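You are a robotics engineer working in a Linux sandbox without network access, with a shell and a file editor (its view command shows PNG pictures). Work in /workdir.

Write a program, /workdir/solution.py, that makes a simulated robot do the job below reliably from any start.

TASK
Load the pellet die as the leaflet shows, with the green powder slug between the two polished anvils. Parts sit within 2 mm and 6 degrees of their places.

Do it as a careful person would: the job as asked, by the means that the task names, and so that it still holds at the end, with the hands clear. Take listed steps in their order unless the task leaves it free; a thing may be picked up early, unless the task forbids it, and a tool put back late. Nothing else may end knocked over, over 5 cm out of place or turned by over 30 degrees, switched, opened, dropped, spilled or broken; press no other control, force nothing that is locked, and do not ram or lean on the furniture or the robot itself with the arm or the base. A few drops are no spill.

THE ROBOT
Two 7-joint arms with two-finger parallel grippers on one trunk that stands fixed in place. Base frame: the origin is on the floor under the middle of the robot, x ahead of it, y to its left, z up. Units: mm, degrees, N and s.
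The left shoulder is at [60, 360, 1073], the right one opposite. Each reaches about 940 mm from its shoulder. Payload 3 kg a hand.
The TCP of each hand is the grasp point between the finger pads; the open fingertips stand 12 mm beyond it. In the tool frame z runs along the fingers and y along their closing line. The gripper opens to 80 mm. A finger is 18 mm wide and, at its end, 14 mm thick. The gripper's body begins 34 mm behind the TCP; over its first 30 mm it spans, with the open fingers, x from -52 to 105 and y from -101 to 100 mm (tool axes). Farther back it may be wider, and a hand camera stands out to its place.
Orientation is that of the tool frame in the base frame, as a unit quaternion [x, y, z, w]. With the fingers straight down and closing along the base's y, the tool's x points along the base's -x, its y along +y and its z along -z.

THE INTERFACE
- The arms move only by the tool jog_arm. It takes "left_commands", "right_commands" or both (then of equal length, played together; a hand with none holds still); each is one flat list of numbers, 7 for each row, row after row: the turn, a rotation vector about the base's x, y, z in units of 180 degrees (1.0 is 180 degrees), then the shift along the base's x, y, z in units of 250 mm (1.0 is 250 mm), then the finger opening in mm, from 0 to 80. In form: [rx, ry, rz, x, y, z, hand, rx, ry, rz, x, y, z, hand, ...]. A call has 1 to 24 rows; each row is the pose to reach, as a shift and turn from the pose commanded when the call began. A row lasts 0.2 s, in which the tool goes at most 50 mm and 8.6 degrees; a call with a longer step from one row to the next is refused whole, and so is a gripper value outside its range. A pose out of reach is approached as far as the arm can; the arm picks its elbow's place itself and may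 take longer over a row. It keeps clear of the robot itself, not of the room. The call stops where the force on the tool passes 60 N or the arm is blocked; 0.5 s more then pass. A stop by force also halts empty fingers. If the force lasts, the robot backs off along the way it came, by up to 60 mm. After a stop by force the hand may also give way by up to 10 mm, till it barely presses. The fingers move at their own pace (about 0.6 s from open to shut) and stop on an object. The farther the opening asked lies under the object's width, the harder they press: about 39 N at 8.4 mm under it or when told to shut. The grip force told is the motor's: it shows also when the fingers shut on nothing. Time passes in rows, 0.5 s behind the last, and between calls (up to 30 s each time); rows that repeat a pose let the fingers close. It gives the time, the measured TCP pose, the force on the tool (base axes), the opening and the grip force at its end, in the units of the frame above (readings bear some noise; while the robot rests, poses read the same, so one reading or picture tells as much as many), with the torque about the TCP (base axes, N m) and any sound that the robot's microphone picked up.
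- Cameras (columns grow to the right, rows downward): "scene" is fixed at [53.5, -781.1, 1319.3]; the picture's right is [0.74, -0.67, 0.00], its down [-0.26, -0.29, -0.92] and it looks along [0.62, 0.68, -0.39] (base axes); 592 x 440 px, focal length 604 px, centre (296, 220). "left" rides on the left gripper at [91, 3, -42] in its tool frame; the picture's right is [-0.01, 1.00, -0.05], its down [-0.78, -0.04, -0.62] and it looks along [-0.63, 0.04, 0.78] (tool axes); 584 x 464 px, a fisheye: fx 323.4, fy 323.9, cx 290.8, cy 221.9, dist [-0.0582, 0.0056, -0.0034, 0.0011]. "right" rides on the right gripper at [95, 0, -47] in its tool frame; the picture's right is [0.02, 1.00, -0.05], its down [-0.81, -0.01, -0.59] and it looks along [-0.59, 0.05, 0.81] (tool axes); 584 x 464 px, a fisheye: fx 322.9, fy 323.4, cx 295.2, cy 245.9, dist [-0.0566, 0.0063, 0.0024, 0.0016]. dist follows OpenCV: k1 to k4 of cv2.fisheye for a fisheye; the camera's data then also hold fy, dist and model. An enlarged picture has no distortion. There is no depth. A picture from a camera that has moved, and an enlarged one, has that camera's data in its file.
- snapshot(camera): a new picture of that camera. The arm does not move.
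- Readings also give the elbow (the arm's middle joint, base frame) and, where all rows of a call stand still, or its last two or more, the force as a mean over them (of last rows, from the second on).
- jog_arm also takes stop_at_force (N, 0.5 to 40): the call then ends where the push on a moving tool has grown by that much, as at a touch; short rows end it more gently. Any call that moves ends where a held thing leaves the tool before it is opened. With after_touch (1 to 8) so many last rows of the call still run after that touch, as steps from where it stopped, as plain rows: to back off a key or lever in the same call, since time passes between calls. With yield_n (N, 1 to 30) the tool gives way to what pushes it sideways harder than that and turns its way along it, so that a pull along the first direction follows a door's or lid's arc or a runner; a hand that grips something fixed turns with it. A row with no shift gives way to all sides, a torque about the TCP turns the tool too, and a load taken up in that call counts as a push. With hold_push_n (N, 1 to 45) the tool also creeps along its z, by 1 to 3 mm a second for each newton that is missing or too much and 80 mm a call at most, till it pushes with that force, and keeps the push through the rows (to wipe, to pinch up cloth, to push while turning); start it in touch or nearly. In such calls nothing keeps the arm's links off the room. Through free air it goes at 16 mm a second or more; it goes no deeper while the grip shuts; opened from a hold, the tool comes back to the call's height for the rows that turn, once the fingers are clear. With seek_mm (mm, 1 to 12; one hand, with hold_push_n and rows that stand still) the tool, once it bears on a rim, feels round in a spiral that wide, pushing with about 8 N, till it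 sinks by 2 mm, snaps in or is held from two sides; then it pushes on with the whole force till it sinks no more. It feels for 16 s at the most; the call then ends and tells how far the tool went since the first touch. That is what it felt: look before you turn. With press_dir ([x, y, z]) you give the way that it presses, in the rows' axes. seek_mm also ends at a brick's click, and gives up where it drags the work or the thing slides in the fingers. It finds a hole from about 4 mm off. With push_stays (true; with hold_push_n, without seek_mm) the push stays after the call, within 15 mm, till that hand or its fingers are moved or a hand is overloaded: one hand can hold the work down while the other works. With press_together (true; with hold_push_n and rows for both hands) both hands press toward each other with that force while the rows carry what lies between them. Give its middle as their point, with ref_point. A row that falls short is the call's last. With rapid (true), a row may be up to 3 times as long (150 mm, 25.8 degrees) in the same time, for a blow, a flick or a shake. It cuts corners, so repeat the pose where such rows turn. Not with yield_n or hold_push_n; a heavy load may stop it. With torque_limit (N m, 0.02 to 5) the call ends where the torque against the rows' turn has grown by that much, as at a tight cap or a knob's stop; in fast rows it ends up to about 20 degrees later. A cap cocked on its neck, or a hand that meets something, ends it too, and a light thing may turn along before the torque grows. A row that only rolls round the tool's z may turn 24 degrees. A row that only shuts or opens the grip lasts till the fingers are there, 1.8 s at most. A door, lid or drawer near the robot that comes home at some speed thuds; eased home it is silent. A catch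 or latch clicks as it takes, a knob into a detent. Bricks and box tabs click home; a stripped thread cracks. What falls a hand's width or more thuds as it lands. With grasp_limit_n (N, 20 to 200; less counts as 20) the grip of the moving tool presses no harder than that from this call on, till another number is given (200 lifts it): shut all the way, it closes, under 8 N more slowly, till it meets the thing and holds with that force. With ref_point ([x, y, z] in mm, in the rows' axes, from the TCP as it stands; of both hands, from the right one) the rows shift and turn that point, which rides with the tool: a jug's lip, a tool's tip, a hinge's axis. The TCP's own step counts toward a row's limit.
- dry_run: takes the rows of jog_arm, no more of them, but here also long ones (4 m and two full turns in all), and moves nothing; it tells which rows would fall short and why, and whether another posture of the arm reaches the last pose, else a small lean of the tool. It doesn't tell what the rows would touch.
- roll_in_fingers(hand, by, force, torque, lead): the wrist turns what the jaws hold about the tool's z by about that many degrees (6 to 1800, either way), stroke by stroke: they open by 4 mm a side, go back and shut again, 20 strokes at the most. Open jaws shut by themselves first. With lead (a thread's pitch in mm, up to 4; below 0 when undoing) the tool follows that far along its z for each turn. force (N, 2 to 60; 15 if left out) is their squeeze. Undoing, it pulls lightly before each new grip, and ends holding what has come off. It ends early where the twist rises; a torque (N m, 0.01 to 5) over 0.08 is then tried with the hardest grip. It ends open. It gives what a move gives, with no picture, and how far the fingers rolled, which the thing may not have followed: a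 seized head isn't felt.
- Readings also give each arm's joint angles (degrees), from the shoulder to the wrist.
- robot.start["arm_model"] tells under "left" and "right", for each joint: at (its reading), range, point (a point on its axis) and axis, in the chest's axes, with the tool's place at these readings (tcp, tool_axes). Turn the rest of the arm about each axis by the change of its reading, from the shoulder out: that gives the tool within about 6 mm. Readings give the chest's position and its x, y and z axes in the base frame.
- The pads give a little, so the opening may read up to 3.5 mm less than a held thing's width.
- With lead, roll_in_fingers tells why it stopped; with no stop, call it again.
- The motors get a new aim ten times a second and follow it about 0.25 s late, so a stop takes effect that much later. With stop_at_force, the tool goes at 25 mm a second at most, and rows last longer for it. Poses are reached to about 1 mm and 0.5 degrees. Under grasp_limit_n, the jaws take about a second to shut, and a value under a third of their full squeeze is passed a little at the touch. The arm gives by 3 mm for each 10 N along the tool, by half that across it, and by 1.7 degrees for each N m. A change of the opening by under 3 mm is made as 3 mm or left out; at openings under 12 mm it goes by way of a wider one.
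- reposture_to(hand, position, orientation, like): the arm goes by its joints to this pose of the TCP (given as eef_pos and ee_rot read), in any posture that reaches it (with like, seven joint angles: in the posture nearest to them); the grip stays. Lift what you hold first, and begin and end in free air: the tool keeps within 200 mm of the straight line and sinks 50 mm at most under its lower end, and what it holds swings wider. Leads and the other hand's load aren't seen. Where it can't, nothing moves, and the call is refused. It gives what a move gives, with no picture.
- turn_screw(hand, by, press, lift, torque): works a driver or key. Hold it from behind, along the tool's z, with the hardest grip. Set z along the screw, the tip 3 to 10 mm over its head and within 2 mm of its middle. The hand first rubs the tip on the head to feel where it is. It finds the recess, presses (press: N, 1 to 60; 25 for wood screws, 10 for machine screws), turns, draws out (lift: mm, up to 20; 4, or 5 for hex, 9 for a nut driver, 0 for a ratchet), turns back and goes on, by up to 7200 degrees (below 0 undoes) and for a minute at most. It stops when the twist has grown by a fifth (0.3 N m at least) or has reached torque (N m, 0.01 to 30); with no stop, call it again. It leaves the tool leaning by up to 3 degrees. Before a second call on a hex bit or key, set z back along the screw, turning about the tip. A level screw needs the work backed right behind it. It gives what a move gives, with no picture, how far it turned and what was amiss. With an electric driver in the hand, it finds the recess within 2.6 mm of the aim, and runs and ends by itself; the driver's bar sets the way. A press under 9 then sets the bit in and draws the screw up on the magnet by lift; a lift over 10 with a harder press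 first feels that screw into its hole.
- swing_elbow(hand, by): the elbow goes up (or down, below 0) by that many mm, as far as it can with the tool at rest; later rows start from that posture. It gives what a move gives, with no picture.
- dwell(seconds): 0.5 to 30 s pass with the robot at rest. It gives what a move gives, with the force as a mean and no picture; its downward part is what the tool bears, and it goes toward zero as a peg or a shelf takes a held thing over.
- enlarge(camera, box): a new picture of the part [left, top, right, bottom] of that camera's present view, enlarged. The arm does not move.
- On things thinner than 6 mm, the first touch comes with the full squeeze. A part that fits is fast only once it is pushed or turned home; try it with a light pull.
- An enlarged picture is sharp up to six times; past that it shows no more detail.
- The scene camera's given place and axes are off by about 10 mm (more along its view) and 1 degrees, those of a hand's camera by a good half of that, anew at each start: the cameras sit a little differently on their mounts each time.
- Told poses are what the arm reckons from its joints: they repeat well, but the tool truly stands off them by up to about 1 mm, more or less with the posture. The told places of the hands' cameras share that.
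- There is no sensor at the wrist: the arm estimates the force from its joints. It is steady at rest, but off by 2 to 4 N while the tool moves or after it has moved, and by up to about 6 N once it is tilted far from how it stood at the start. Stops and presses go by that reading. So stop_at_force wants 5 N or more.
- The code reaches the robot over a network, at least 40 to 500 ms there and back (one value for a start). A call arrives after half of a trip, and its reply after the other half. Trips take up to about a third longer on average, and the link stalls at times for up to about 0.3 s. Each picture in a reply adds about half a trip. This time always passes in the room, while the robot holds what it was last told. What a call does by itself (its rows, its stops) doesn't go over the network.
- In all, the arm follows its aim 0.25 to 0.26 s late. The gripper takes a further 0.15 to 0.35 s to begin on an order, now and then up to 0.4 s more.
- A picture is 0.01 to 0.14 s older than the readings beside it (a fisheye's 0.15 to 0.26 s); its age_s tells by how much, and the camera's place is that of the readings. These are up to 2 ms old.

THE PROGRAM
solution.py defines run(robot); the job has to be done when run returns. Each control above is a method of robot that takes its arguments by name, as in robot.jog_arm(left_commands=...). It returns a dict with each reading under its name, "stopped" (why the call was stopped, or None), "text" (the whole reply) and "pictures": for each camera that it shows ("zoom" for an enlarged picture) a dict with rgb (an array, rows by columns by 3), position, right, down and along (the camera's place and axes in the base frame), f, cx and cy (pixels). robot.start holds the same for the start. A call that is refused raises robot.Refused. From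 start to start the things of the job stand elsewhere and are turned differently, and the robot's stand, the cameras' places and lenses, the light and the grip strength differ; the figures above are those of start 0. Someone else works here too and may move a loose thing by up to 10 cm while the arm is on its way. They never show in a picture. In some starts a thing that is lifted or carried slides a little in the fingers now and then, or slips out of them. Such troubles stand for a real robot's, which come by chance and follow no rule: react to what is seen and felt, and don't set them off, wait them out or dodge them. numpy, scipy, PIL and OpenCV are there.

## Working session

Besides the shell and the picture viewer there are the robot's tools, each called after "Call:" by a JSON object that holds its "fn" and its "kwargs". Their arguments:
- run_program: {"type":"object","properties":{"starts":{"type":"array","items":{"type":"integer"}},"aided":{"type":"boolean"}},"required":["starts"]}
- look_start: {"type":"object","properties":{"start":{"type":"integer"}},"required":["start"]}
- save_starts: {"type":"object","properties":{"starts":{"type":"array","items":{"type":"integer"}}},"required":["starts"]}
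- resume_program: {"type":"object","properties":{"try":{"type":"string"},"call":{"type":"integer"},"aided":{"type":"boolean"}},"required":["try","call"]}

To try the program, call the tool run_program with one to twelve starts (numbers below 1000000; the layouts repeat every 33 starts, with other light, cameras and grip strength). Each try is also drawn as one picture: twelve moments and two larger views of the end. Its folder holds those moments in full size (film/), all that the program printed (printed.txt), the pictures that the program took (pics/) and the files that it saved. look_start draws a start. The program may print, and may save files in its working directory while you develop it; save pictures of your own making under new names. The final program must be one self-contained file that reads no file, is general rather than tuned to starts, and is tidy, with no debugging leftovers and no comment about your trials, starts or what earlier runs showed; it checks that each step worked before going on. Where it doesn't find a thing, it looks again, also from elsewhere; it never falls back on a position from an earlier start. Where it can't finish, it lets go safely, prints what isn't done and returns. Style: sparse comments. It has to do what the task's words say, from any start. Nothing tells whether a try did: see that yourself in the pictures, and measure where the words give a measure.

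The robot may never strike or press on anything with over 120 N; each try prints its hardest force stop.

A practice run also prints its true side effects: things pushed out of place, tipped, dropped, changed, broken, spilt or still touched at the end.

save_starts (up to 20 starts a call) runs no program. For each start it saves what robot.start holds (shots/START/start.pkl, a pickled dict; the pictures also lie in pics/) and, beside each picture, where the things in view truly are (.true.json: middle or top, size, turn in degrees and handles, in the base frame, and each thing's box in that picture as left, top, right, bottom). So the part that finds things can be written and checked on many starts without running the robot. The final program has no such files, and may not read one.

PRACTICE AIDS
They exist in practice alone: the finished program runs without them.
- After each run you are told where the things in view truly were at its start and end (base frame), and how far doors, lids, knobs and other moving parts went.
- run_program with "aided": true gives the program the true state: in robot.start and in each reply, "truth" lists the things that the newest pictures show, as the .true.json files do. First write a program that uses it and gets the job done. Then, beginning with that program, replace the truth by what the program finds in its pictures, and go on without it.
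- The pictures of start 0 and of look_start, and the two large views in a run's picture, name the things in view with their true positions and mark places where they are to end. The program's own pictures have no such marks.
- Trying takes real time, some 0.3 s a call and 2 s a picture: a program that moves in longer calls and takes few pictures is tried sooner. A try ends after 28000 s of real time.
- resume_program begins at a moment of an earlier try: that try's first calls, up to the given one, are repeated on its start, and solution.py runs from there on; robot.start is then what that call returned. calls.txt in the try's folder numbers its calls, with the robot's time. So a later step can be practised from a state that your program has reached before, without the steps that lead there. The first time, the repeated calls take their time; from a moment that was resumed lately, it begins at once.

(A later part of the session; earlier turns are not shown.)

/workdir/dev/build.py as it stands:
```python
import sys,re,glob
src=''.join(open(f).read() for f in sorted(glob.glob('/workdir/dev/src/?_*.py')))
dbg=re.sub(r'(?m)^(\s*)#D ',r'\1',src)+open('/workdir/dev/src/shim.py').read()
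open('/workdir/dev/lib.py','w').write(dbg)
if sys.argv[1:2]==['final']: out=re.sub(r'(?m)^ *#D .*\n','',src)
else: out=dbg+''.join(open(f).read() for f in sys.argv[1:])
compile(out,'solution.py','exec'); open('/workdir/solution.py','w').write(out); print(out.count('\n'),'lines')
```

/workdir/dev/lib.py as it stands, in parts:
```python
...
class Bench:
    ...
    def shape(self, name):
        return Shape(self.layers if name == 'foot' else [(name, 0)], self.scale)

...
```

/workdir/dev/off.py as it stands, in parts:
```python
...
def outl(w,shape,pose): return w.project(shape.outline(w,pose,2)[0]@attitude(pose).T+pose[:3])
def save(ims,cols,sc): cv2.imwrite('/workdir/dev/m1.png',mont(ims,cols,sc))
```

```bash
cd /workdir && grep -e " X " -e STAND -e SEARCH -e SETBACK runs/071_start248/out.txt | cut -c1-220 | head -40; echo; grep -e " X " -e STAND -e SEARCH -e SETBACK -e STOP runs/071_start122/out.txt | cut -c1-300 | head -40
```

```text
217 #38 X dropping [677.8 39.1 921.8 -2.1 82.0 0.0] [49.5 31.4 -16.9 115.3 -137.6 49.4 -15.5]
228 #39 X slug [[[-12.8 134.4 15.5] 180 True]]
228 #39 SETBACK emulated slip
296 #49 X dropping [674.4 32.6 914.9 -2.7 80.0 0.0] [41.0 30.6 -7.6 115.3 -138.9 49.7 -18.8]
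306 #50 X anvil [[[-34.8 128.8 19.1] 90 True] [[0.2 -0.2 33.1] 0 False]]
306 #50 SETBACK emulated slip
315 #53 SETBACK the anvil is not where it was seen
371 #67 SEARCH anvil share 0.169 [760.9 264.0 849.4 -95.2 0.2] ERR[111.9 237.0 -15.3] tilt 90
381 #69 SEARCH anvil share 0.316 [666.6 -78.1 870.6 -51.9 -69.3] ERR[-23.9 20.7 -6.9]
392 #71 SEARCH anvil share 0.211 [758.6 213.8 859.9 -96.4 1.1] ERR[109.6 186.8 -5.0] tilt 90
404 #73 SEARCH anvil share 0.888 [657.2 34.0 864.4 -3.4 -91.1] ERR[0.1 -0.7 0.2] tilt 90
404 #73 X skew 30
404 #73 STAND anvil 7.11 right [657.2 34.0 864.4 -3.4 -91.1] 23.19 [641.3 34.7 870.1 147.8 -8.0 0.0] [661.3 113.7 870.5 189.7 -6.8 0.0]
451 #77 X anvil [[[-16.0 210.4 18.9] 90 True] [[0.0 0.4 32.9] 0 False]]
488 #86 SEARCH anvil share 0.870 [662.4 110.6 863.2 -55.2 72.0] ERR[0.8 -0.5 -0.9] tilt 90
488 #86 X skew 0
488 #86 STAND anvil 4.15 left [662.4 110.6 863.2 -55.2 72.0] 20.09 [662.7 110.8 870.5 37.5 47.0 0.0] [635.6 30.3 874.8 139.5 -24.4 0.0]
529 #90 X anvil [[[-43.5 122.2 17.4] 180 True] [[-0.5 0.2 33.4] 0 False]]
565 #99 SEARCH anvil share 0.964 [640.7 27.0 854.3 -0.5 0.4] ERR[-0.3 -0.9 0.3] tilt 180
618 #107 X dropping [664.9 -13.7 916.9 -46.4 35.0 0.0] [-7.2 39.3 36.8 109.6 -46.4 8.1 -165.4]
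629 #108 X plunger []
629 #108 SETBACK emulated slip
683 #122 SEARCH plunger share 0.409 [739.3 259.7 850.6 -97.8 1.1] 
697 #124 SEARCH plunger share 0.396 [641.0 -89.7 866.0 -53.1 68.8] 
708 #126 SEARCH plunger share 0.377 [683.9 -3.0 847.2 -3.1 90.0] 
721 #128 SEARCH plunger share 0.415 [935.4 -144.5 840.0 -91.1 -6.7] 
721 #128 SETBACK the plunger was not found
774 #142 SEARCH plunger share 0.241 [736.5 249.2 859.1 -92.1 -4.1] 
786 #144 SEARCH plunger share 0.383 [740.8 259.3 845.6 -90.3 -2.8] 
798 #146 SEARCH plunger share 0.466 [1021.8 -280.2 844.1 -88.8 -10.2] 
808 #148 SEARCH plunger share 0.285 [927.6 -124.5 852.4 -5.3 1.6] 
808 #148 SETBACK the plunger was not found
868 #162 SEARCH plunger share 0.400 [739.3 259.3 849.0 -89.9 -3.0] 
878 #164 SEARCH plunger share 0.422 [739.6 258.4 848.5 -90.0 -2.9] 
889 #166 SEARCH plunger share 0.343 [723.4 -73.9 875.3 -39.0 -83.6] 
899 #168 SEARCH plunger share 0.350 [910.9 -151.0 854.3 -106.9 -0.8] 
899 #168 SETBACK the plunger was not found
948 #182 SEARCH plunger share 0.307 [880.1 -266.0 850.4 -83.4 -18.9] 
960 #184 SEARCH plunger share 0.381 [896.5 -173.6 852.5 -1.0 -2.0] 
969 #186 SEARCH plunger share 0.360 [846.4 -259.8 851.4 -89.8 -8.6] 

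52 #12 STOP stopped in row 13 (left hand): the held thing left the tool; the comma [730.6 216.3 876.0 163.8 -0.3 -12.0] aim [730.7 216.8 876.0 163.6 0.0 -12.0] [-1.200 0.100 1.200] 43.70 15.30 [14.0 36.9 0.3 95.0 -16.3 48.6 9.0]
252 #38 STOP out of reach [380.8 -382.8 950.9 303.9 77.9 1.8] aim [425.5 -343.6 951.2 312.8 82.0 0.0] [-0.100 -1.400 0.300] 18.10 15.80 [21.3 -15.7 9.4 173.6 -89.6 74.5 -22.0]
252 #38 SETBACK the hand was stopped on its way
343 #49 STOP out of reach [764.3 -6.4 955.4 -20.6 76.9 -0.6] aim [765.0 -5.7 905.5 -21.0 80.0 0.0] [-0.700 -2.30 -0.600] 18.10 58.80 [-0.3 44.1 33.0 92.6 -164.2 31.7 -34.5]
343 #49 SETBACK the hand was stopped on its way
345 #49 STOP stopped in row 5 (left hand): the held thing left the tool; the comman [774.1 11.9 955.2 -21.1 46.6 0.4] aim [812.8 91.4 899.0 -21.3 25.0 0.0] [-1.900 -2.10 0.200] 12.60 0.100 [5.6 42.7 19.4 89.5 -75.3 8.9 -115.2]
419 #60 STOP stopped in row 4 (left hand): the held thing left the tool; the comman [777.5 5.9 946.4 -43.9 35.1 -0.2] aim [776.8 5.7 918.4 -43.9 35.0 0.0] [-0.800 -1.600 0.300] 13.30 0.000 [7.0 43.2 22.4 89.9 -3.9 16.6 -201.3]
419 #61 SETBACK the plunger slipped out of the fingers
448 #64 SETBACK the plunger is not where it was seen
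516 #78 SEARCH plunger share 0.821 [855.1 -23.2 862.0 -29.6 -85.2] ERR[0.1 0.1 -1.1] tilt 90
516 #78 X skew 30
516 #78 STAND plunger 7.18 left [855.1 -23.2 862.0 -29.6 -85.2] 38.98 [808.2 -6.6 868.9 -49.1 18.0 -0.0] [818.3 58.2 869.7 0.7 17.8 0.0]
556 #82 X plunger [[[74.4 183.5 20.2] 90 True]]
590 #91 SEARCH plunger share 0.824 [824.1 59.5 863.3 -14.6 88.3] ERR[0.1 0.6 0.5] tilt 90
590 #91 X skew 0
590 #91 STAND plunger 3.82 left [824.1 59.5 863.3 -14.6 88.3] 20.20 [823.4 59.4 870.8 9.4 47.0 0.0] [784.3 12.2 904.5 148.8 -41.3 0.0]
623 #95 X plunger [[[14.6 129.2 34.7] 180 True]]
658 #104 SEARCH plunger share 0.884 [790.3 8.5 851.9 0.3 -0.1] ERR[0.2 0.4 -0.7] tilt 180
780 #117 SETBACK the small ring slipped out of the fingers
826 #121 SETBACK the small ring slipped out of the fingers
```

```bash
cd /workdir && python3 dev/build.py final && grep -n -e "#D" -e "say(" -e "truth" -e "open(" -e "_S\[" solution.py; python3 -m pyflakes solution.py 2>/dev/null; awk 'length>120' solution.py | wc -l; md5sum solution.py
```

```text
1639 lines
0
4aec47cd0718545b0182e6f34602c9b0  solution.py
```

Call:
{"fn": "run_program", "kwargs": {"starts": [342,345,346,348,349,356,357,358]}}

```text
start 342: the program ran to its end; ended at 958 s after 554 calls; force stops 0; side effects: none; picture: runs/072_start342/film.png
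truly, at the start (base frame, mm): die foot middle [739.0, -79.0, 864.0], turned -25.0 degrees; large seal ring middle [661.0, 260.0, 869.0], turned 172.0 degrees; polished anvil middle [729.0, 126.0, 866.0], turned 92.0 degrees; die barrel middle [744.0, 262.0, 882.0], turned -13.0 degrees; green powder slug middle [672.0, 119.0, 865.0], turned -49.0 degrees; polished anvil middle [677.0, 9.0, 866.0], turned -115.0 degrees; long plunger middle [776.0, 27.0, 883.0], turned 151.0 degrees; small seal ring middle [671.0, 178.0, 869.0], turned -172.0 degrees; die leaflet middle [756.0, -361.0, 982.0], turned -88.0 degrees; die parts board middle [712.0, 152.0, 860.0], turned -83.0 degrees; balance power switch middle [898.0, 289.0, 900.0], turned to -7.0 degrees (shut -7.0, open 7.0); chalk suspension tube middle [918.0, -201.0, 900.0], turned -85.0 degrees; chalk suspension tube middle [924.0, -274.0, 900.0], turned -85.0 degrees; balance tare button middle [913.0, 148.0, 901.0], slid to -0.0 (shut 0.0, open 3.0); hot plate stirrer speed dial middle [927.0, -91.0, 904.0], turned to 70.2 degrees (shut 0.0, open 240.0); glass rod middle [865.0, -17.0, 853.0], turned -85.0 degrees
truly, at the end (base frame, mm): die foot middle [737.0, -79.0, 864.0], turned -25.0 degrees; large seal ring middle [734.0, -87.0, 871.0], turned 85.0 degrees; die barrel middle [734.0, -87.0, 897.0], turned -38.0 degrees; long plunger middle [733.0, -87.0, 941.0], turned 142.0 degrees; small seal ring middle [717.0, -11.0, 858.0], turned -180.0 degrees
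truly, parts that move: balance power switch turns from -7 (shut) to 7 (open) degrees: -7 at the start, -7 to -7 on the way, -7 at the end; balance tare button slides from 0 (shut) to 3 (open) mm: -0 at the start, -0 to -0 on the way, -0 at the end; hot plate stirrer speed dial turns from 0 (shut) to 240 (open) degrees: 70.2 at the start, 70.2 to 70.2 on the way, 70.2 at the end; hot plate stirrer heat dial turns from 0 (shut) to 240 (open) degrees: 180.1 at the start, 180.1 to 180.1 on the way, 180.1 at the end; hot plate stirrer power switch turns from -7 (shut) to 7 (open) degrees: -7 at the start, -7 to -7 on the way, -7 at the end; balance pan slides from -1 (shut) to 6 (open) mm: 0 at the start, 0 to 0 on the way, 0 at the end; main bench first top drawer slides from 0 (shut) to 370 (open) mm: 0 at the start, 0 to 0 on the way, 0 at the end
Trying again: the slug is not where it was seen.
Trying again: the small ring slipped out of the fingers.
Trying again: the small ring is out of reach.
Trying again: the small ring is out of reach.
Trying again: the small ring is out of reach.
Trying again: the small ring is out of reach.
Trying again: the small ring lies otherwise than it seemed.
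Trying again: the small ring is not where it was seen.
Trying again: the small ring lies otherwise than it seemed.
Trying again: the small ring lies otherwise than it seemed.
Trying again: the small ring lies otherwise than it seemed.
Trying again: the small ring lies otherwise than it seemed.
Trying again: the small ring lies otherwise than it seemed.
Trying again: the small ring lies otherwise than it seemed.
Trying again: the small ring lies otherwise than it seemed.
Trying again: the small ring is not where it was seen.
Trying again: the small ring lies otherwise than it seemed.
Trying again: the small ring lies otherwise than it seemed.
Trying again: the small ring lies otherwise than it seemed.
Trying again: the small ring lies otherwise than it seemed.
Trying again: the small ring is out of reach.
Trying again: the small ring was not found.
Trying again: the small ring is out of reach.
Trying again: the small ring was not found.
Trying again: the small ring lies otherwise than it seemed.
Not put in: small ring.

start 345: the program ran to its end; ended at 527 s after 360 calls; force stops 0; side effects: none; picture: runs/072_start345/film.png
truly, at the start (base frame, mm): die foot middle [734.0, -154.0, 860.0], turned 136.0 degrees; large seal ring middle [653.0, 197.0, 863.0], turned -169.0 degrees; polished anvil middle [681.0, 30.0, 861.0], turned -56.0 degrees; die barrel middle [728.0, 220.0, 878.0], turned -2.0 degrees; green powder slug middle [687.0, -41.0, 859.0], turned 161.0 degrees; polished anvil middle [746.0, 58.0, 861.0], turned -14.0 degrees; long plunger middle [782.0, 1.0, 879.0], turned -80.0 degrees; small seal ring middle [666.0, 116.0, 863.0], turned -169.0 degrees; die leaflet middle [671.0, -430.0, 976.0], turned -95.0 degrees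; die parts board middle [712.0, 93.0, 854.0], turned -80.0 degrees; chalk suspension tube middle [860.0, -284.0, 894.0], turned -95.0 degrees; chalk suspension tube middle [853.0, -357.0, 894.0], turned -95.0 degrees; settled oxide tube middle [847.0, -430.0, 894.0], turned -95.0 degrees; yellow tube rack middle [852.0, -375.0, 866.0], turned -95.0 degrees; wax tube middle [843.0, -467.0, 894.0], turned -95.0 degrees; glass rod middle [841.0, -93.0, 847.0], turned -95.0 degrees
truly, at the end (base frame, mm): die foot middle [734.0, -153.0, 860.0], turned 136.0 degrees; large seal ring middle [741.0, -147.0, 867.0], turned 123.0 degrees; die barrel middle [741.0, -146.0, 895.0], turned 0.0 degrees; polished anvil middle [741.0, -146.0, 909.0], turned -105.0 degrees; long plunger middle [741.0, -146.0, 943.0], turned -152.0 degrees; small seal ring middle [741.0, -147.0, 923.0], turned -171.0 degrees; die leaflet middle [671.0, -430.0, 976.0], turned -95.0 degrees
truly, parts that move: balance power switch turns from -7 (shut) to 7 (open) degrees: -7 at the start, -7 to -7 on the way, -7 at the end; balance tare button slides from 0 (shut) to 3 (open) mm: -0 at the start, -0 to -0 on the way, -0 at the end; hot plate stirrer heat dial turns from 0 (shut) to 240 (open) degrees: 157.3 at the start, 157.3 to 157.3 on the way, 157.3 at the end; main bench first top drawer slides from 0 (shut) to 370 (open) mm: 0 at the start, 0 to 0 on the way, 0 at the end; hot plate stirrer power switch turns from -7 (shut) to 7 (open) degrees: -7 at the start, -7 to -7 on the way, -7 at the end; hot plate stirrer speed dial turns from 0 (shut) to 240 (open) degrees: 144.3 at the start, 144.3 to 144.3 on the way, 144.3 at the end; balance pan slides from -1 (shut) to 6 (open) mm: 0 at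 the start, 0 to 0 on the way, 0 at the end; main bench first upper drawer slides from 0 (shut) to 370 (open) mm: 31.1 at the start, 31.1 to 31.1 on the way, 31.1 at the end
Trying again: the anvil is not where it was seen.
The die is loaded.

start 346: the program ran to its end; ended at 630 s after 405 calls; force stops 0; side effects: die anvil was dropped, not set down; picture: runs/072_start346/film.png
truly, at the start (base frame, mm): die foot middle [746.0, -194.0, 867.0], turned -102.0 degrees; large seal ring middle [666.0, 145.0, 871.0], turned -7.0 degrees; polished anvil middle [657.0, -22.0, 869.0], turned 97.0 degrees; die barrel middle [732.0, 147.0, 886.0], turned 146.0 degrees; green powder slug middle [758.0, -11.0, 867.0], turned -164.0 degrees; polished anvil middle [703.0, -71.0, 869.0], turned -46.0 degrees; long plunger middle [754.0, -83.0, 887.0], turned 145.0 degrees; small seal ring middle [675.0, 63.0, 871.0], turned 172.0 degrees; die parts board middle [718.0, 38.0, 862.0], turned -84.0 degrees; die leaflet middle [718.0, -475.0, 984.0], turned -93.0 degrees
truly, at the end (base frame, mm): die foot middle [746.0, -194.0, 867.0], turned -102.0 degrees; large seal ring middle [737.0, -193.0, 874.0], turned -57.0 degrees; die barrel middle [737.0, -192.0, 902.0], turned 67.0 degrees; polished anvil middle [756.0, -143.0, 861.0], turned 137.0 degrees; long plunger middle [754.0, -84.0, 887.0], turned 145.0 degrees; small seal ring middle [675.0, 63.0, 871.0], turned 172.0 degrees; die leaflet middle [718.0, -475.0, 984.0], turned -93.0 degrees
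truly, parts that move: balance tare button slides from 0 (shut) to 3 (open) mm: -0 at the start, -0 to -0 on the way, -0 at the end; balance power switch turns from -7 (shut) to 7 (open) degrees: -7 at the start, -7 to -7 on the way, -7 at the end; hot plate stirrer heat dial turns from 0 (shut) to 240 (open) degrees: 216.2 at the start, 216.2 to 216.2 on the way, 216.2 at the end; hot plate stirrer power switch turns from -7 (shut) to 7 (open) degrees: -7 at the start, -7 to -7 on the way, -7 at the end; hot plate stirrer speed dial turns from 0 (shut) to 240 (open) degrees: 25.1 at the start, 25.1 to 25.1 on the way, 25.1 at the end; balance pan slides from -1 (shut) to 6 (open) mm: 0 at the start, 0 to 0 on the way, 0 at the end; main bench first top drawer slides from 0 (shut) to 370 (open) mm: 0 at the start, 0 to 0 on the way, 0 at the end
Trying again: the large ring lies otherwise than it seemed.
Trying again: the anvil slipped out of the fingers.
Trying again: the anvil slipped out of the fingers.
Trying again: the fallen anvil is out of reach.
Trying again: the fallen anvil is out of reach.
Trying again: the fallen anvil is out of reach.
Trying again: the fallen anvil is out of reach.
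Trying again: the fallen anvil is out of reach.
Trying again: the fallen anvil is out of reach.
Trying again: the fallen anvil is out of reach.
Trying again: the fallen anvil is out of reach.
Trying again: the fallen anvil is out of reach.
Trying again: the fallen anvil is out of reach.
Trying again: the fallen anvil is out of reach.
Trying again: the fallen anvil is out of reach.
Trying again: the fallen anvil is out of reach.
Trying again: the fallen anvil is out of reach.
Trying again: the fallen anvil is out of reach.
Trying again: the fallen anvil is out of reach.
Trying again: the fallen anvil is out of reach.
Trying again: the fallen anvil is out of reach.
Trying again: the fallen anvil is out of reach.
Trying again: the fallen anvil is out of reach.
Trying again: the fallen anvil is out of reach.
Trying again: the fallen anvil is out of reach.
Not put in: anvil, plunger, small ring.

start 348: the program ran to its end; ended at 418 s after 281 calls; force stops 0; side effects: none; picture: runs/072_start348/film.png
truly, at the start (base frame, mm): die foot middle [690.0, -279.0, 860.0], turned 95.0 degrees; large seal ring middle [742.0, 76.0, 865.0], turned 5.0 degrees; polished anvil middle [695.0, -79.0, 863.0], turned 147.0 degrees; die barrel middle [832.0, 60.0, 877.0], turned -151.0 degrees; green powder slug middle [794.0, -93.0, 861.0], turned -172.0 degrees; polished anvil middle [701.0, -154.0, 863.0], turned 153.0 degrees; long plunger middle [758.0, -142.0, 878.0], turned -23.0 degrees; small seal ring middle [724.0, 1.0, 865.0], turned 167.0 degrees; die leaflet middle [723.0, -572.0, 978.0], turned -99.0 degrees
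truly, at the end (base frame, mm): die foot middle [691.0, -276.0, 860.0], turned 91.0 degrees; large seal ring middle [699.0, -276.0, 866.0], turned 32.0 degrees; polished anvil middle [699.0, -276.0, 903.0], turned 148.0 degrees; die barrel middle [699.0, -276.0, 891.0], turned -176.0 degrees; green powder slug middle [699.0, -276.0, 890.0], turned 173.0 degrees; polished anvil middle [699.0, -276.0, 877.0], turned 118.0 degrees; long plunger middle [699.0, -276.0, 933.0], turned -25.0 degrees; small seal ring middle [699.0, -276.0, 915.0], turned 175.0 degrees
truly, parts that move: balance tare button slides from 0 (shut) to 3 (open) mm: -0 at the start, -0 to -0 on the way, -0 at the end; hot plate stirrer heat dial turns from 0 (shut) to 240 (open) degrees: 234.7 at the start, 234.7 to 234.7 on the way, 234.7 at the end; balance power switch turns from -7 (shut) to 7 (open) degrees: -7 at the start, -7 to -7 on the way, -7 at the end; hot plate stirrer power switch turns from -7 (shut) to 7 (open) degrees: -7 at the start, -7 to -7 on the way, -7 at the end; balance pan slides from -1 (shut) to 6 (open) mm: -0 at the start, -0 to -0 on the way, -0 at the end; hot plate stirrer speed dial turns from 0 (shut) to 240 (open) degrees: 214.6 at the start, 214.6 to 214.6 on the way, 214.6 at the end; main bench first top drawer slides from 0 (shut) to 370 (open) mm: 0 at the start, 0 to 0 on the way, 0 at the end
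The die is loaded.

start 349: the program ran to its end; ended at 461 s after 345 calls; force stops 0; side effects: none; picture: runs/072_start349/film.png
truly, at the start (base frame, mm): die foot middle [779.0, 6.0, 858.0], turned -106.0 degrees; large seal ring middle [738.0, 344.0, 864.0], turned -170.0 degrees; polished anvil middle [786.0, 196.0, 861.0], turned 32.0 degrees; die barrel middle [798.0, 355.0, 876.0], turned 32.0 degrees; green powder slug middle [711.0, 189.0, 859.0], turned -85.0 degrees; polished anvil middle [710.0, 125.0, 861.0], turned 156.0 degrees; long plunger middle [814.0, 97.0, 877.0], turned -120.0 degrees; small seal ring middle [731.0, 259.0, 864.0], turned 176.0 degrees; die leaflet middle [781.0, -292.0, 976.0], turned -84.0 degrees; die parts board middle [769.0, 225.0, 854.0], turned -94.0 degrees; chalk suspension tube middle [962.0, -141.0, 894.0], turned -77.0 degrees; chalk suspension tube middle [978.0, -213.0, 894.0], turned -77.0 degrees; yellow tube rack middle [982.0, -231.0, 866.0], turned -77.0 degrees; hot plate stirrer speed dial middle [970.0, -27.0, 897.0], turned to 211.9 degrees (shut 0.0, open 240.0); settled oxide tube middle [995.0, -286.0, 894.0], turned -77.0 degrees
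truly, at the end (base frame, mm): die foot middle [779.0, 6.0, 858.0], turned -106.0 degrees; large seal ring middle [771.0, 8.0, 865.0], turned -174.0 degrees; die barrel middle [771.0, 8.0, 890.0], turned 28.0 degrees; long plunger middle [771.0, 8.0, 934.0], turned -116.0 degrees; small seal ring middle [771.0, 8.0, 916.0], turned 158.0 degrees
truly, parts that move: hot plate stirrer speed dial turns from 0 (shut) to 240 (open) degrees: 211.9 at the start, 211.9 to 211.9 on the way, 211.9 at the end; balance tare button slides from 0 (shut) to 3 (open) mm: -0 at the start, -0 to -0 on the way, -0 at the end; balance power switch turns from -7 (shut) to 7 (open) degrees: -7 at the start, -7 to -7 on the way, -7 at the end; hot plate stirrer heat dial turns from 0 (shut) to 240 (open) degrees: 60.8 at the start, 60.8 to 60.8 on the way, 60.8 at the end; hot plate stirrer power switch turns from -7 (shut) to 7 (open) degrees: -7 at the start, -7 to -7 on the way, -7 at the end; main bench first top drawer slides from 0 (shut) to 370 (open) mm: 29.5 at the start, 29.5 to 29.5 on the way, 29.5 at the end; balance pan slides from -1 (shut) to 6 (open) mm: 0 at the start, 0 to 0 on the way, 0 at the end
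The die is loaded.

start 356: the program ran to its end; ended at 564 s after 326 calls; force stops 0; side effects: none; picture: runs/072_start356/film.png
truly, at the start (base frame, mm): die foot middle [791.0, -34.0, 863.0], turned -118.0 degrees; large seal ring middle [752.0, 314.0, 867.0], turned 13.0 degrees; polished anvil middle [764.0, 180.0, 865.0], turned -47.0 degrees; die barrel middle [823.0, 343.0, 881.0], turned -72.0 degrees; green powder slug middle [788.0, 109.0, 863.0], turned -100.0 degrees; polished anvil middle [836.0, 166.0, 865.0], turned 26.0 degrees; long plunger middle [880.0, 121.0, 882.0], turned 61.0 degrees; small seal ring middle [763.0, 232.0, 867.0], turned -172.0 degrees; die parts board middle [810.0, 208.0, 858.0], turned -82.0 degrees; die leaflet middle [853.0, -326.0, 980.0], turned -87.0 degrees
truly, at the end (base frame, mm): die foot middle [792.0, -36.0, 863.0], turned -118.0 degrees; large seal ring middle [783.0, -32.0, 869.0], turned -25.0 degrees; die barrel middle [784.0, -31.0, 896.0], turned -75.0 degrees; long plunger middle [784.0, -31.0, 941.0], turned 64.0 degrees; small seal ring middle [784.0, -31.0, 922.0], turned 177.0 degrees
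truly, parts that move: balance tare button slides from 0 (shut) to 3 (open) mm: -0 at the start, -0 to -0 on the way, -0 at the end; balance power switch turns from -7 (shut) to 7 (open) degrees: -7 at the start, -7 to -7 on the way, -7 at the end; hot plate stirrer heat dial turns from 0 (shut) to 240 (open) degrees: 54.3 at the start, 54.3 to 54.3 on the way, 54.3 at the end; hot plate stirrer power switch turns from -7 (shut) to 7 (open) degrees: -7 at the start, -7 to -7 on the way, -7 at the end; balance pan slides from -1 (shut) to 6 (open) mm: 0 at the start, 0 to 0 on the way, 0 at the end; hot plate stirrer speed dial turns from 0 (shut) to 240 (open) degrees: 70.3 at the start, 70.3 to 70.3 on the way, 70.3 at the end; main bench first top drawer slides from 0 (shut) to 370 (open) mm: 0 at the start, 0 to 0 on the way, 0 at the end
Trying again: the slug is not where it was seen.
Trying again: the small ring slipped out of the fingers.
The die is loaded.

start 357: the program ran to its end; ended at 398 s after 259 calls; force stops 0; side effects: none; picture: runs/072_start357/film.png
truly, at the start (base frame, mm): die foot middle [707.0, -104.0, 871.0], turned 115.0 degrees; large seal ring middle [726.0, 236.0, 877.0], turned -22.0 degrees; polished anvil middle [724.0, 111.0, 874.0], turned -153.0 degrees; die barrel middle [809.0, 249.0, 890.0], turned 25.0 degrees; green powder slug middle [802.0, 79.0, 872.0], turned 43.0 degrees; polished anvil middle [708.0, 55.0, 874.0], turned -126.0 degrees; long plunger middle [813.0, 27.0, 891.0], turned -77.0 degrees; small seal ring middle [723.0, 164.0, 877.0], turned 163.0 degrees; die parts board middle [764.0, 134.0, 867.0], turned -93.0 degrees; die leaflet middle [749.0, -386.0, 988.0], turned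 -94.0 degrees
truly, at the end (base frame, mm): die foot middle [707.0, -104.0, 871.0], turned 112.0 degrees; large seal ring middle [715.0, -100.0, 878.0], turned -83.0 degrees; die barrel middle [716.0, -100.0, 905.0], turned 22.0 degrees; long plunger middle [716.0, -100.0, 950.0], turned -80.0 degrees; small seal ring middle [716.0, -101.0, 931.0], turned 156.0 degrees
truly, parts that move: balance tare button slides from 0 (shut) to 3 (open) mm: -0 at the start, -0 to -0 on the way, -0 at the end; balance power switch turns from -7 (shut) to 7 (open) degrees: -7 at the start, -7 to -7 on the way, -7 at the end; hot plate stirrer heat dial turns from 0 (shut) to 240 (open) degrees: 54.2 at the start, 54.2 to 54.2 on the way, 54.2 at the end; hot plate stirrer power switch turns from -7 (shut) to 7 (open) degrees: -7 at the start, -7 to -7 on the way, -7 at the end; balance pan slides from -1 (shut) to 6 (open) mm: 0 at the start, 0 to 0 on the way, 0 at the end; hot plate stirrer speed dial turns from 0 (shut) to 240 (open) degrees: 206.4 at the start, 206.4 to 206.4 on the way, 206.4 at the end; main bench first top drawer slides from 0 (shut) to 370 (open) mm: 0 at the start, 0 to 0 on the way, 0 at the end
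Trying again: the large ring is not where it was seen.
The die is loaded.

start 358: the program ran to its end; ended at 416 s after 282 calls; force stops 0; side effects: none; picture: runs/072_start358/film.png
truly, at the start (base frame, mm): die foot middle [742.0, -2.0, 863.0], turned -24.0 degrees; large seal ring middle [774.0, 346.0, 870.0], turned -159.0 degrees; polished anvil middle [754.0, 198.0, 867.0], turned -5.0 degrees; die barrel middle [852.0, 352.0, 882.0], turned 9.0 degrees; green powder slug middle [848.0, 177.0, 865.0], turned -68.0 degrees; polished anvil middle [746.0, 122.0, 867.0], turned -115.0 degrees; long plunger middle [823.0, 124.0, 883.0], turned -101.0 degrees; small seal ring middle [768.0, 271.0, 870.0], turned -9.0 degrees; die leaflet middle [816.0, -302.0, 981.0], turned -89.0 degrees
truly, at the end (base frame, mm): die foot middle [745.0, -4.0, 863.0], turned -32.0 degrees; large seal ring middle [742.0, -12.0, 870.0], turned 148.0 degrees; die barrel middle [741.0, -11.0, 894.0], turned 3.0 degrees; long plunger middle [741.0, -11.0, 937.0], turned -104.0 degrees; small seal ring middle [741.0, -11.0, 919.0], turned -17.0 degrees
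truly, parts that move: balance tare button slides from 0 (shut) to 3 (open) mm: -0 at the start, -0 to -0 on the way, -0 at the end; balance power switch turns from -7 (shut) to 7 (open) degrees: -7 at the start, -7 to -7 on the way, -7 at the end; hot plate stirrer heat dial turns from 0 (shut) to 240 (open) degrees: 65 at the start, 65 to 65 on the way, 65 at the end; hot plate stirrer power switch turns from -7 (shut) to 7 (open) degrees: -7 at the start, -7 to -7 on the way, -7 at the end; balance pan slides from -1 (shut) to 6 (open) mm: 0 at the start, 0 to 0 on the way, 0 at the end; hot plate stirrer speed dial turns from 0 (shut) to 240 (open) degrees: 124.8 at the start, 124.8 to 124.8 on the way, 124.8 at the end; main bench first top drawer slides from 0 (shut) to 370 (open) mm: 0 at the start, 0 to 0 on the way, 0 at the end
Trying again: the large ring is not where it was seen.
The die is loaded.
```

View /workdir/runs/072_start342/film.png

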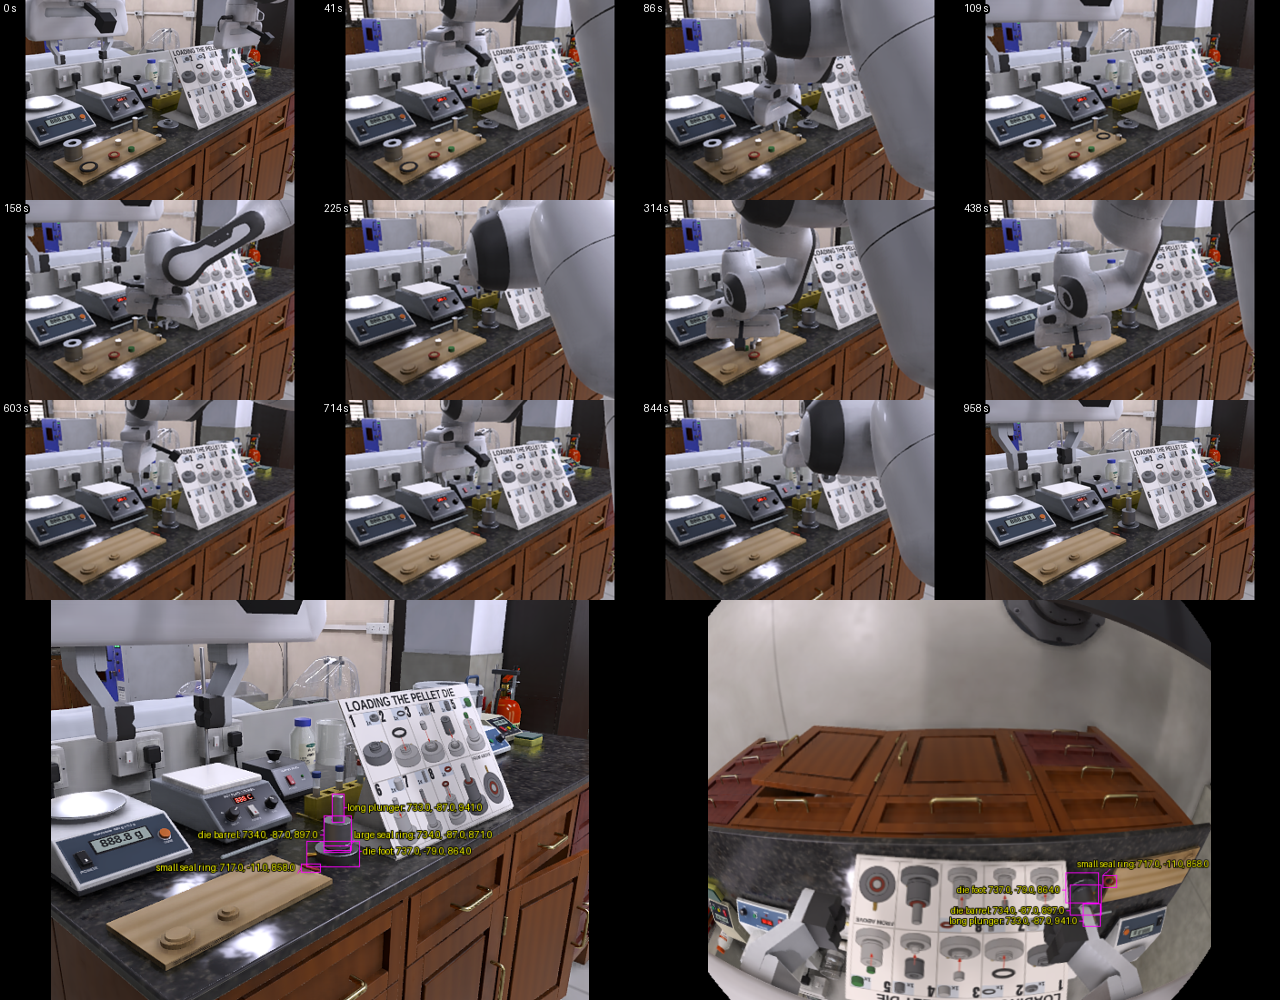

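View /workdir/runs/072_start346/film.png

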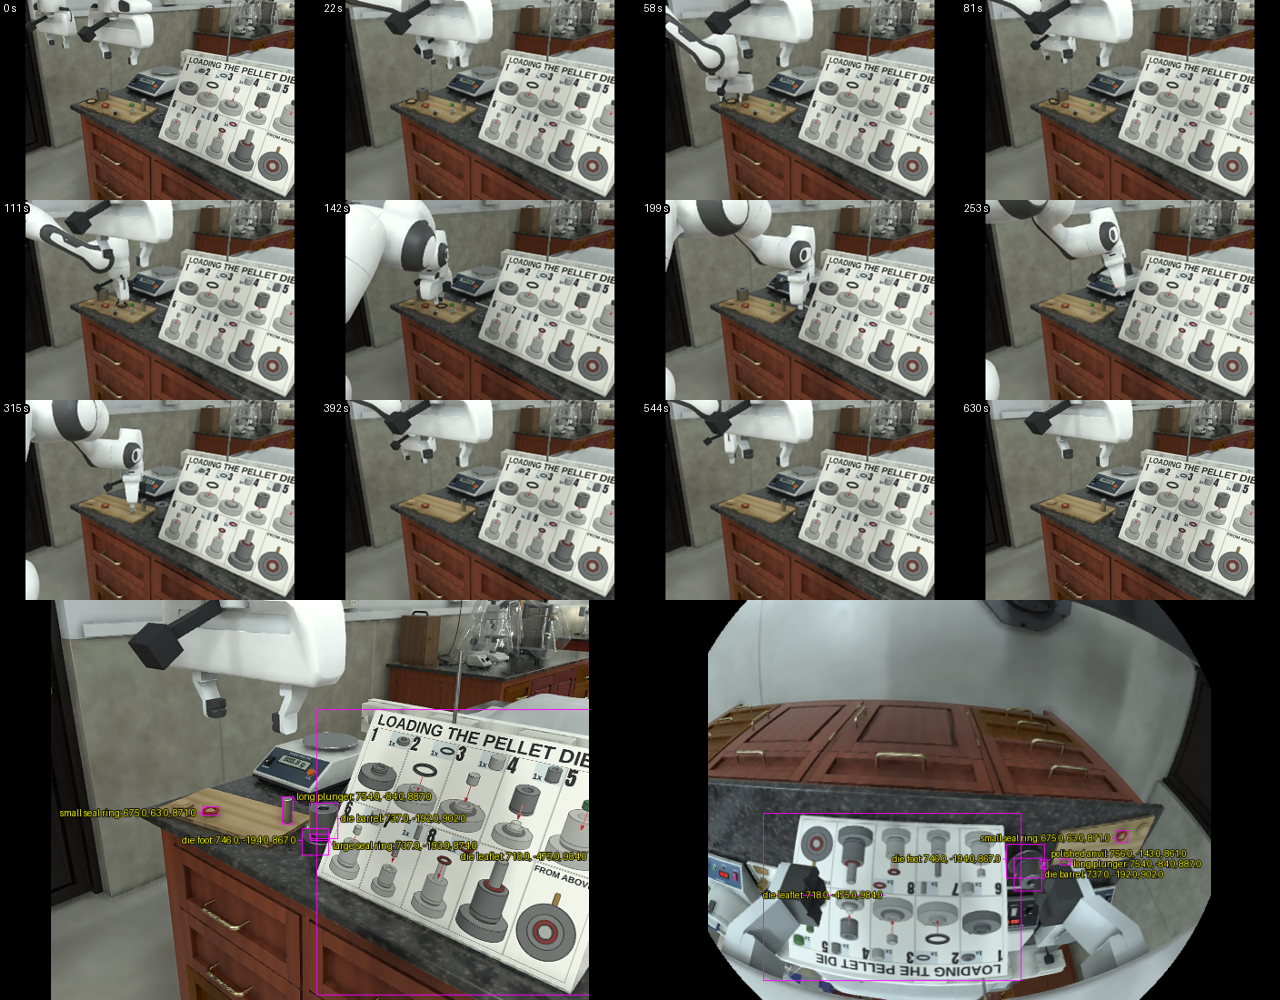

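```bash
cd /workdir && ls runs/072_start342 runs/072_start342/pics | head -30; ls runs/072_start342/pics | wc -l; ls runs/072_start346/pics | wc -l; head -5 runs/072_start342/calls.txt; cat dev/x_cradle.py
```

```text
runs/072_start342:
calls.txt
film
film.png
pics
printed.txt
solution.py

runs/072_start342/pics:
000_left.json
000_left.png
000_right.json
000_right.png
000_scene.json
000_scene.png
005_zoom.json
005_zoom.png
006_zoom.json
006_zoom.png
008_zoom.json
008_zoom.png
009_zoom.json
009_zoom.png
013_left.json
013_left.png
016_left.json
016_left.png
020_left.json
020_left.png
023_left.json
312
242
1 2.6 s jog_arm
2 3.7 s jog_arm
3 5.8 s jog_arm
4 6.0 s enlarge
5 6.5 s enlarge
def experiment(job):
    arm = job.arm = min(job.arms, key=lambda a: a.pose[2]); b = job.bench
    v = arm.top_view(); T = {t['name']: t for t in v.rec['truth']}; k = b.scale = T['die foot']['size'][0] / 80
    b.die = upright(np.array(T['long plunger']['centre']) - 93.7 * k * UP); b.level = b.die[2]
    b.layers += [(s.name, s.seat) for s in STEPS[:-1]]
    def rep(tag):
        v = arm.zoom(b.die[:3] + 105 * k * UP, 45); say('X', tag, arm.measured()[:3] - b.die[:3], arm.width, arm.readings[arm.side + '_ft_force'], [(np.array(t['centre']) - b.die[:3], t['tilt']) for t in v.rec['truth'] if t['name'] in ('small seal ring', 'long plunger')]); return v
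    ring, share = b.find_on_shaft(STEPS[-1], rep('start')); say('X ring', ring - b.die, share)
    yaw = arm.pose[3] + wrapped(bearing(downhill(ring)) + 90 - arm.pose[3], 180) - 12
    at = lambda h: Grip(0, h + 118.7 * k, 0, 0).pose(b.die, yaw)
    w = 2 * RADIUS['plunger'] * k + 3.5
    arm.grip(w - 12); arm.settle(at(22))
    for h, o in ((7, w - 12), (5, w - 9), (3, w - 6), (1.5, w - 3)):
        arm.grip(o); arm.move(at(h), 1.5, rest=1, stop_at_force=8); rep('h %s' % h)
    arm.grip(w); arm.move(at(-30), 2.5, stop_at_force=12); rep('stroked')
    arm.grip(50); arm.move(at(22), 8); rep('end')
```

```bash
cd /workdir && ls runs/072_start342/pics/*zoom.png | tail -22 | tr '\n' ' '; echo; ls runs/072_start346/pics/*zoom.png | tail -12 | tr '\n' ' '; cat > dev/mont.py <<'E'
import sys,cv2,numpy as np
cols,size=int(sys.argv[1]),int(sys.argv[2]); ims=[]
for f in sys.argv[3:]:
    im=cv2.imread(f); s=size/max(im.shape[:2]); im=cv2.resize(im,None,fx=s,fy=s,interpolation=cv2.INTER_AREA); t=np.zeros((size,size,3),np.uint8); t[:im.shape[0],:im.shape[1]]=im[:size,:size]
    cv2.putText(t,f.split('/')[-1][:-4],(4,16),0,.55,(0,255,255),1); ims.append(t)
while len(ims)%cols: ims.append(ims[0]*0)
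cv2.imwrite('/workdir/dev/m1.png',np.vstack([np.hstack(ims[i:i+cols]) for i in range(0,len(ims),cols)]))
E
python3 dev/mont.py 4 350 $(ls runs/072_start342/pics/*zoom.png | tail -24 | awk 'NR%3==0') $(ls runs/072_start346/pics/*zoom.png | tail -4)
```

```text
runs/072_start342/pics/322_zoom.png runs/072_start342/pics/338_zoom.png runs/072_start342/pics/341_zoom.png runs/072_start342/pics/381_zoom.png runs/072_start342/pics/393_zoom.png runs/072_start342/pics/404_zoom.png runs/072_start342/pics/414_zoom.png runs/072_start342/pics/428_zoom.png runs/072_start342/pics/438_zoom.png runs/072_start342/pics/450_zoom.png runs/072_start342/pics/460_zoom.png runs/072_start342/pics/471_zoom.png runs/072_start342/pics/489_zoom.png runs/072_start342/pics/499_zoom.png runs/072_start342/pics/510_zoom.png runs/072_start342/pics/520_zoom.png runs/072_start342/pics/532_zoom.png runs/072_start342/pics/561_zoom.png runs/072_start342/pics/565_zoom.png runs/072_start342/pics/592_zoom.png runs/072_start342/pics/595_zoom.png runs/072_start342/pics/605_zoom.png 
runs/072_start346/pics/210_zoom.png runs/072_start346/pics/222_zoom.png runs/072_start346/pics/233_zoom.png runs/072_start346/pics/238_zoom.png runs/072_start346/pics/240_zoom.png runs/072_start346/pics/251_zoom.png runs/072_start346/pics/256_zoom.png runs/072_start346/pics/259_zoom.png runs/072_start346/pics/278_zoom.png runs/072_start346/pics/281_zoom.png runs/072_start346/pics/304_zoom.png runs/072_start346/pics/309_zoom.png 
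```

View /workdir/dev/m1.png

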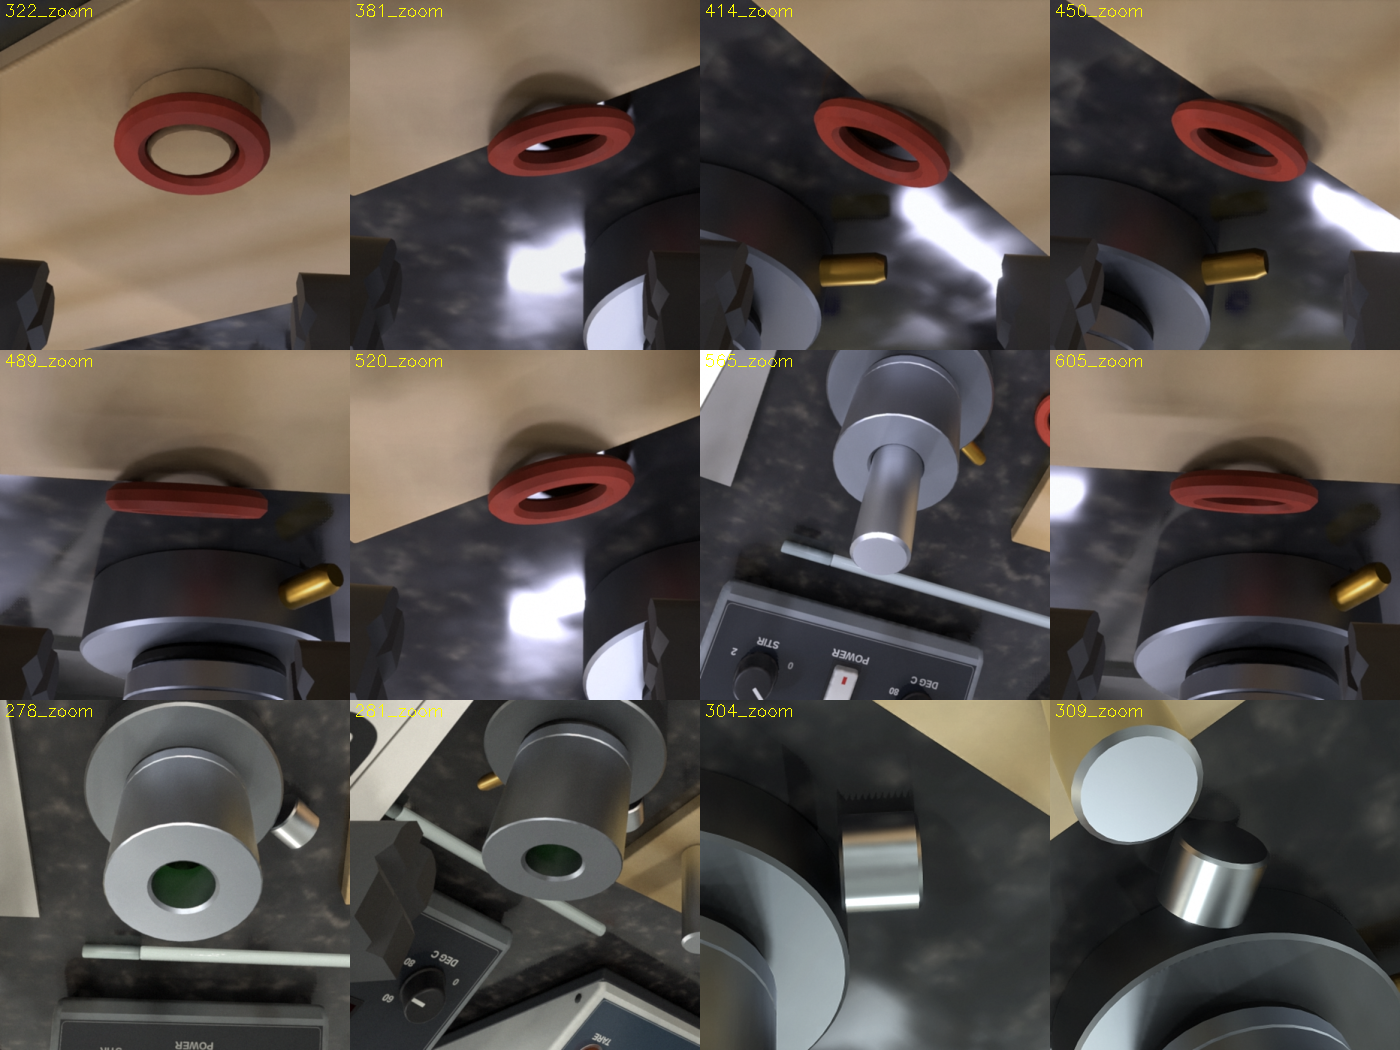

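```bash
cd /workdir && cat dev/up_t3.py; cat dev/off.py; cat dev/x_drop.py; sed -n 283,292p dev/src/e_job.py; sed -n 293,297p dev/src/e_job.py
```

```text
from plan_t import *
rng=np.random.default_rng(int(sys.argv[1])); res={}
for s in range(int(sys.argv[1]),33,2):
  o=''
  for n in (5,5,5):
    j=mkjob(s)
    if not j: break
    b=j.bench;k=b.scale
    for st in STEPS[:n]:
        b.parts.remove([p for p in b.parts if p.name==st.name][0]); b.layers.append((st.name,st.seat))
    st=STEPS[n]; p=[p for p in b.parts if p.name==st.name][0]; b.parts.remove(p)
    while 1:
        c=p.pose[:3]+unit(b.die[:3]-p.pose[:3])*rng.uniform(60,120)+rng.normal(0,22,3); c[2]=b.ground(c)+RADIUS[st.name]*k; ax=heading(rng.uniform(0,360))
        pose=pointing(c-ax*HEIGHT[st.name]*k/2,ax); H=b.hull(st.name,pose)
        if len(set(b.on_board(H)))==1 and all(apart(H,q).min()>RADIUS[m]*k and apart(c,q)>(RADIUS[m]+10)*k for m,q in b.things()) and not b.on_post(H).any(): break
    p.pose=pose; b.parts.append(p); t=time.time()
    F=lambda H=SKEW_HOLDS: next(j.rightings(st,p,H,[90]),None) is not None
    if F(): continue
    r=[]
    g=b.grounded; b.grounded=lambda poses,o: g(poses+8*RISE,o); r.append(F()); b.grounded=g
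    l=b.layers; b.layers=l[:2]; r.append(F()); b.layers=l[2:]; r.append(F()); b.layers=l
    lf=b.leaflet; b.leaflet=lf[:0]; r.append(F()); b.leaflet=lf
    r.append(F([(sh,sk) for sh in (.5,.7,.85,1.0,1.06) for sk in range(-90,91,10) if abs(sk)<=60 or sh==.5]))
    print(s,'d%.0f'%apart(c,b.die),'dx%.0f'%(c-b.die[:3])[0],'x%.0f'%c[0],'radial%.0f'%abs(wrapped(bearing(ax)-bearing(c-b.die[:3]),180)),' '.join(n for n,v in zip(('ground','barrel','foot','leaflet','finer'),r) if v),flush=True)
import sys,pickle,time; sys.path.insert(0,'/workdir/dev')
from lib import *
import lib
from mont import mont
def load(run): return pickle.load(open(f'/workdir/runs/{run}/views.pkl','rb'))
def mk(v):
    w=View(cv2.imdecode(v['jpg'],1),v['eye'],v['axes'],v['focal'],v['centre']); w.clear=cv2.imdecode(v['clear'],0); lib._S['truth']=v['truth']; return w
def draw(w,pts,label=''):
    im=w.rgb[...,::-1].copy()
    for m,col in zip(pts,[(0,255,255),(0,255,0),(255,0,255)]*9):
        for q in m:
            if abs(q).max()<5000: cv2.circle(im,tuple(np.round(q*16).astype(int)),14,col,-1,cv2.LINE_AA,4)
    im=cv2.resize(im,(584,584),interpolation=cv2.INTER_AREA); cv2.putText(im,label,(4,30),0,1.1,(0,255,255),2); return im
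def outl(w,shape,pose): return w.project(shape.outline(w,pose,2)[0]@attitude(pose).T+pose[:3])
def save(ims,cols,sc): cv2.imwrite('/workdir/dev/m1.png',mont(ims,cols,sc))
def experiment(job):
    rng = np.random.default_rng(int(abs(job.arms[0].pose[0]) * 10))
    job.explore(0); job.survey('large ring', 0)
    b = job.bench; k = b.scale
    for step in (STEPS[5], STEPS[1], STEPS[3], STEPS[4], STEPS[2]):
        try:
            plan = job.plan(step); job.use(plan.arm); job.pick(step, plan); arm = job.arm
            goal = job.aim(b.die[:3] + step.hover * k * UP, plan.place_yaw) if plan.spot is None else job.aim(plan.spot[:3] + 24 * UP, plan.place_yaw)
            P = path(job.route(arm.pose, goal), 30)[:24]; n = rng.integers(0, max(1, len(P) - 2))
            turns = Rotation.from_matrix(orientation(P) @ orientation(arm.pose).T).as_rotvec() / np.pi
            op = np.where(np.arange(len(P)) >= n, round(plan.grip.width + 8), arm.opening)
            r = job.robot.jog_arm(**{arm.side + '_commands': np.c_[turns, (P[:, :3] - arm.pose[:3]) / 250, op].ravel().tolist()})
            arm.readings.update(r); arm.pose = P[-1]; arm.pose = arm.measured(); arm.opening = int(op[-1]); job.load = None; b.parts.remove(plan.part)
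            arm.move(arm.pose + 60 * RISE)
            job.look_at(job.beside_die())
            say('X', step.name, n, len(P), [(np.array(t['centre']) - b.die[:3], t['tilt'], bool(b.on_board(np.array(t['centre'])))) for t in arm.readings['truth'] if t['name'] == _NM[step.name]])
        except Setback as e:
            say('X setback', e); job.recover()
    job.arm.opening = 80
    job.look_over_board(); job.look_at(job.beside_die())
    _pk.dump({key: v for key, v in b.__dict__.items() if key != 'parts'}, open('bench.pkl', 'wb'))
        cost[bench.grounded(poses[0], grip.width + 10)] = np.inf
        if np.isfinite(cost).any():
            obstacles = obstacles[apart(obstacles, place) < 300]
            gaps = arm.clearance(poses.reshape(-1, 6), grip.width + 10, obstacles)
            cost += 6 * shortfall(gaps.reshape(len(rises), -1).min(0), 10)
            target = place[:3] + (rises[0] + HEIGHT[step.name] * k / 2) * UP
            sight = unit(arm.camera(poses[-1])[0] - target)
            ahead = np.maximum((obstacles[:, :3] - target) @ sight.T, 0)
            aside = np.linalg.norm(obstacles[:, None, :3] - target - ahead[..., None] * sight, axis=-1)
            cost += 3 * shortfall(aside.min(0, initial=99) + .1, RADIUS[step.name] + 3)
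        return yaws, cost

    def plans(self, step, part, source, spot=None, cramped=False):
        """Ways of carrying a part from the source to the die, or to a spot on the board."""
        for arm, grip in itertools.product(self.arms, self.grips(step, part, cramped)):
```

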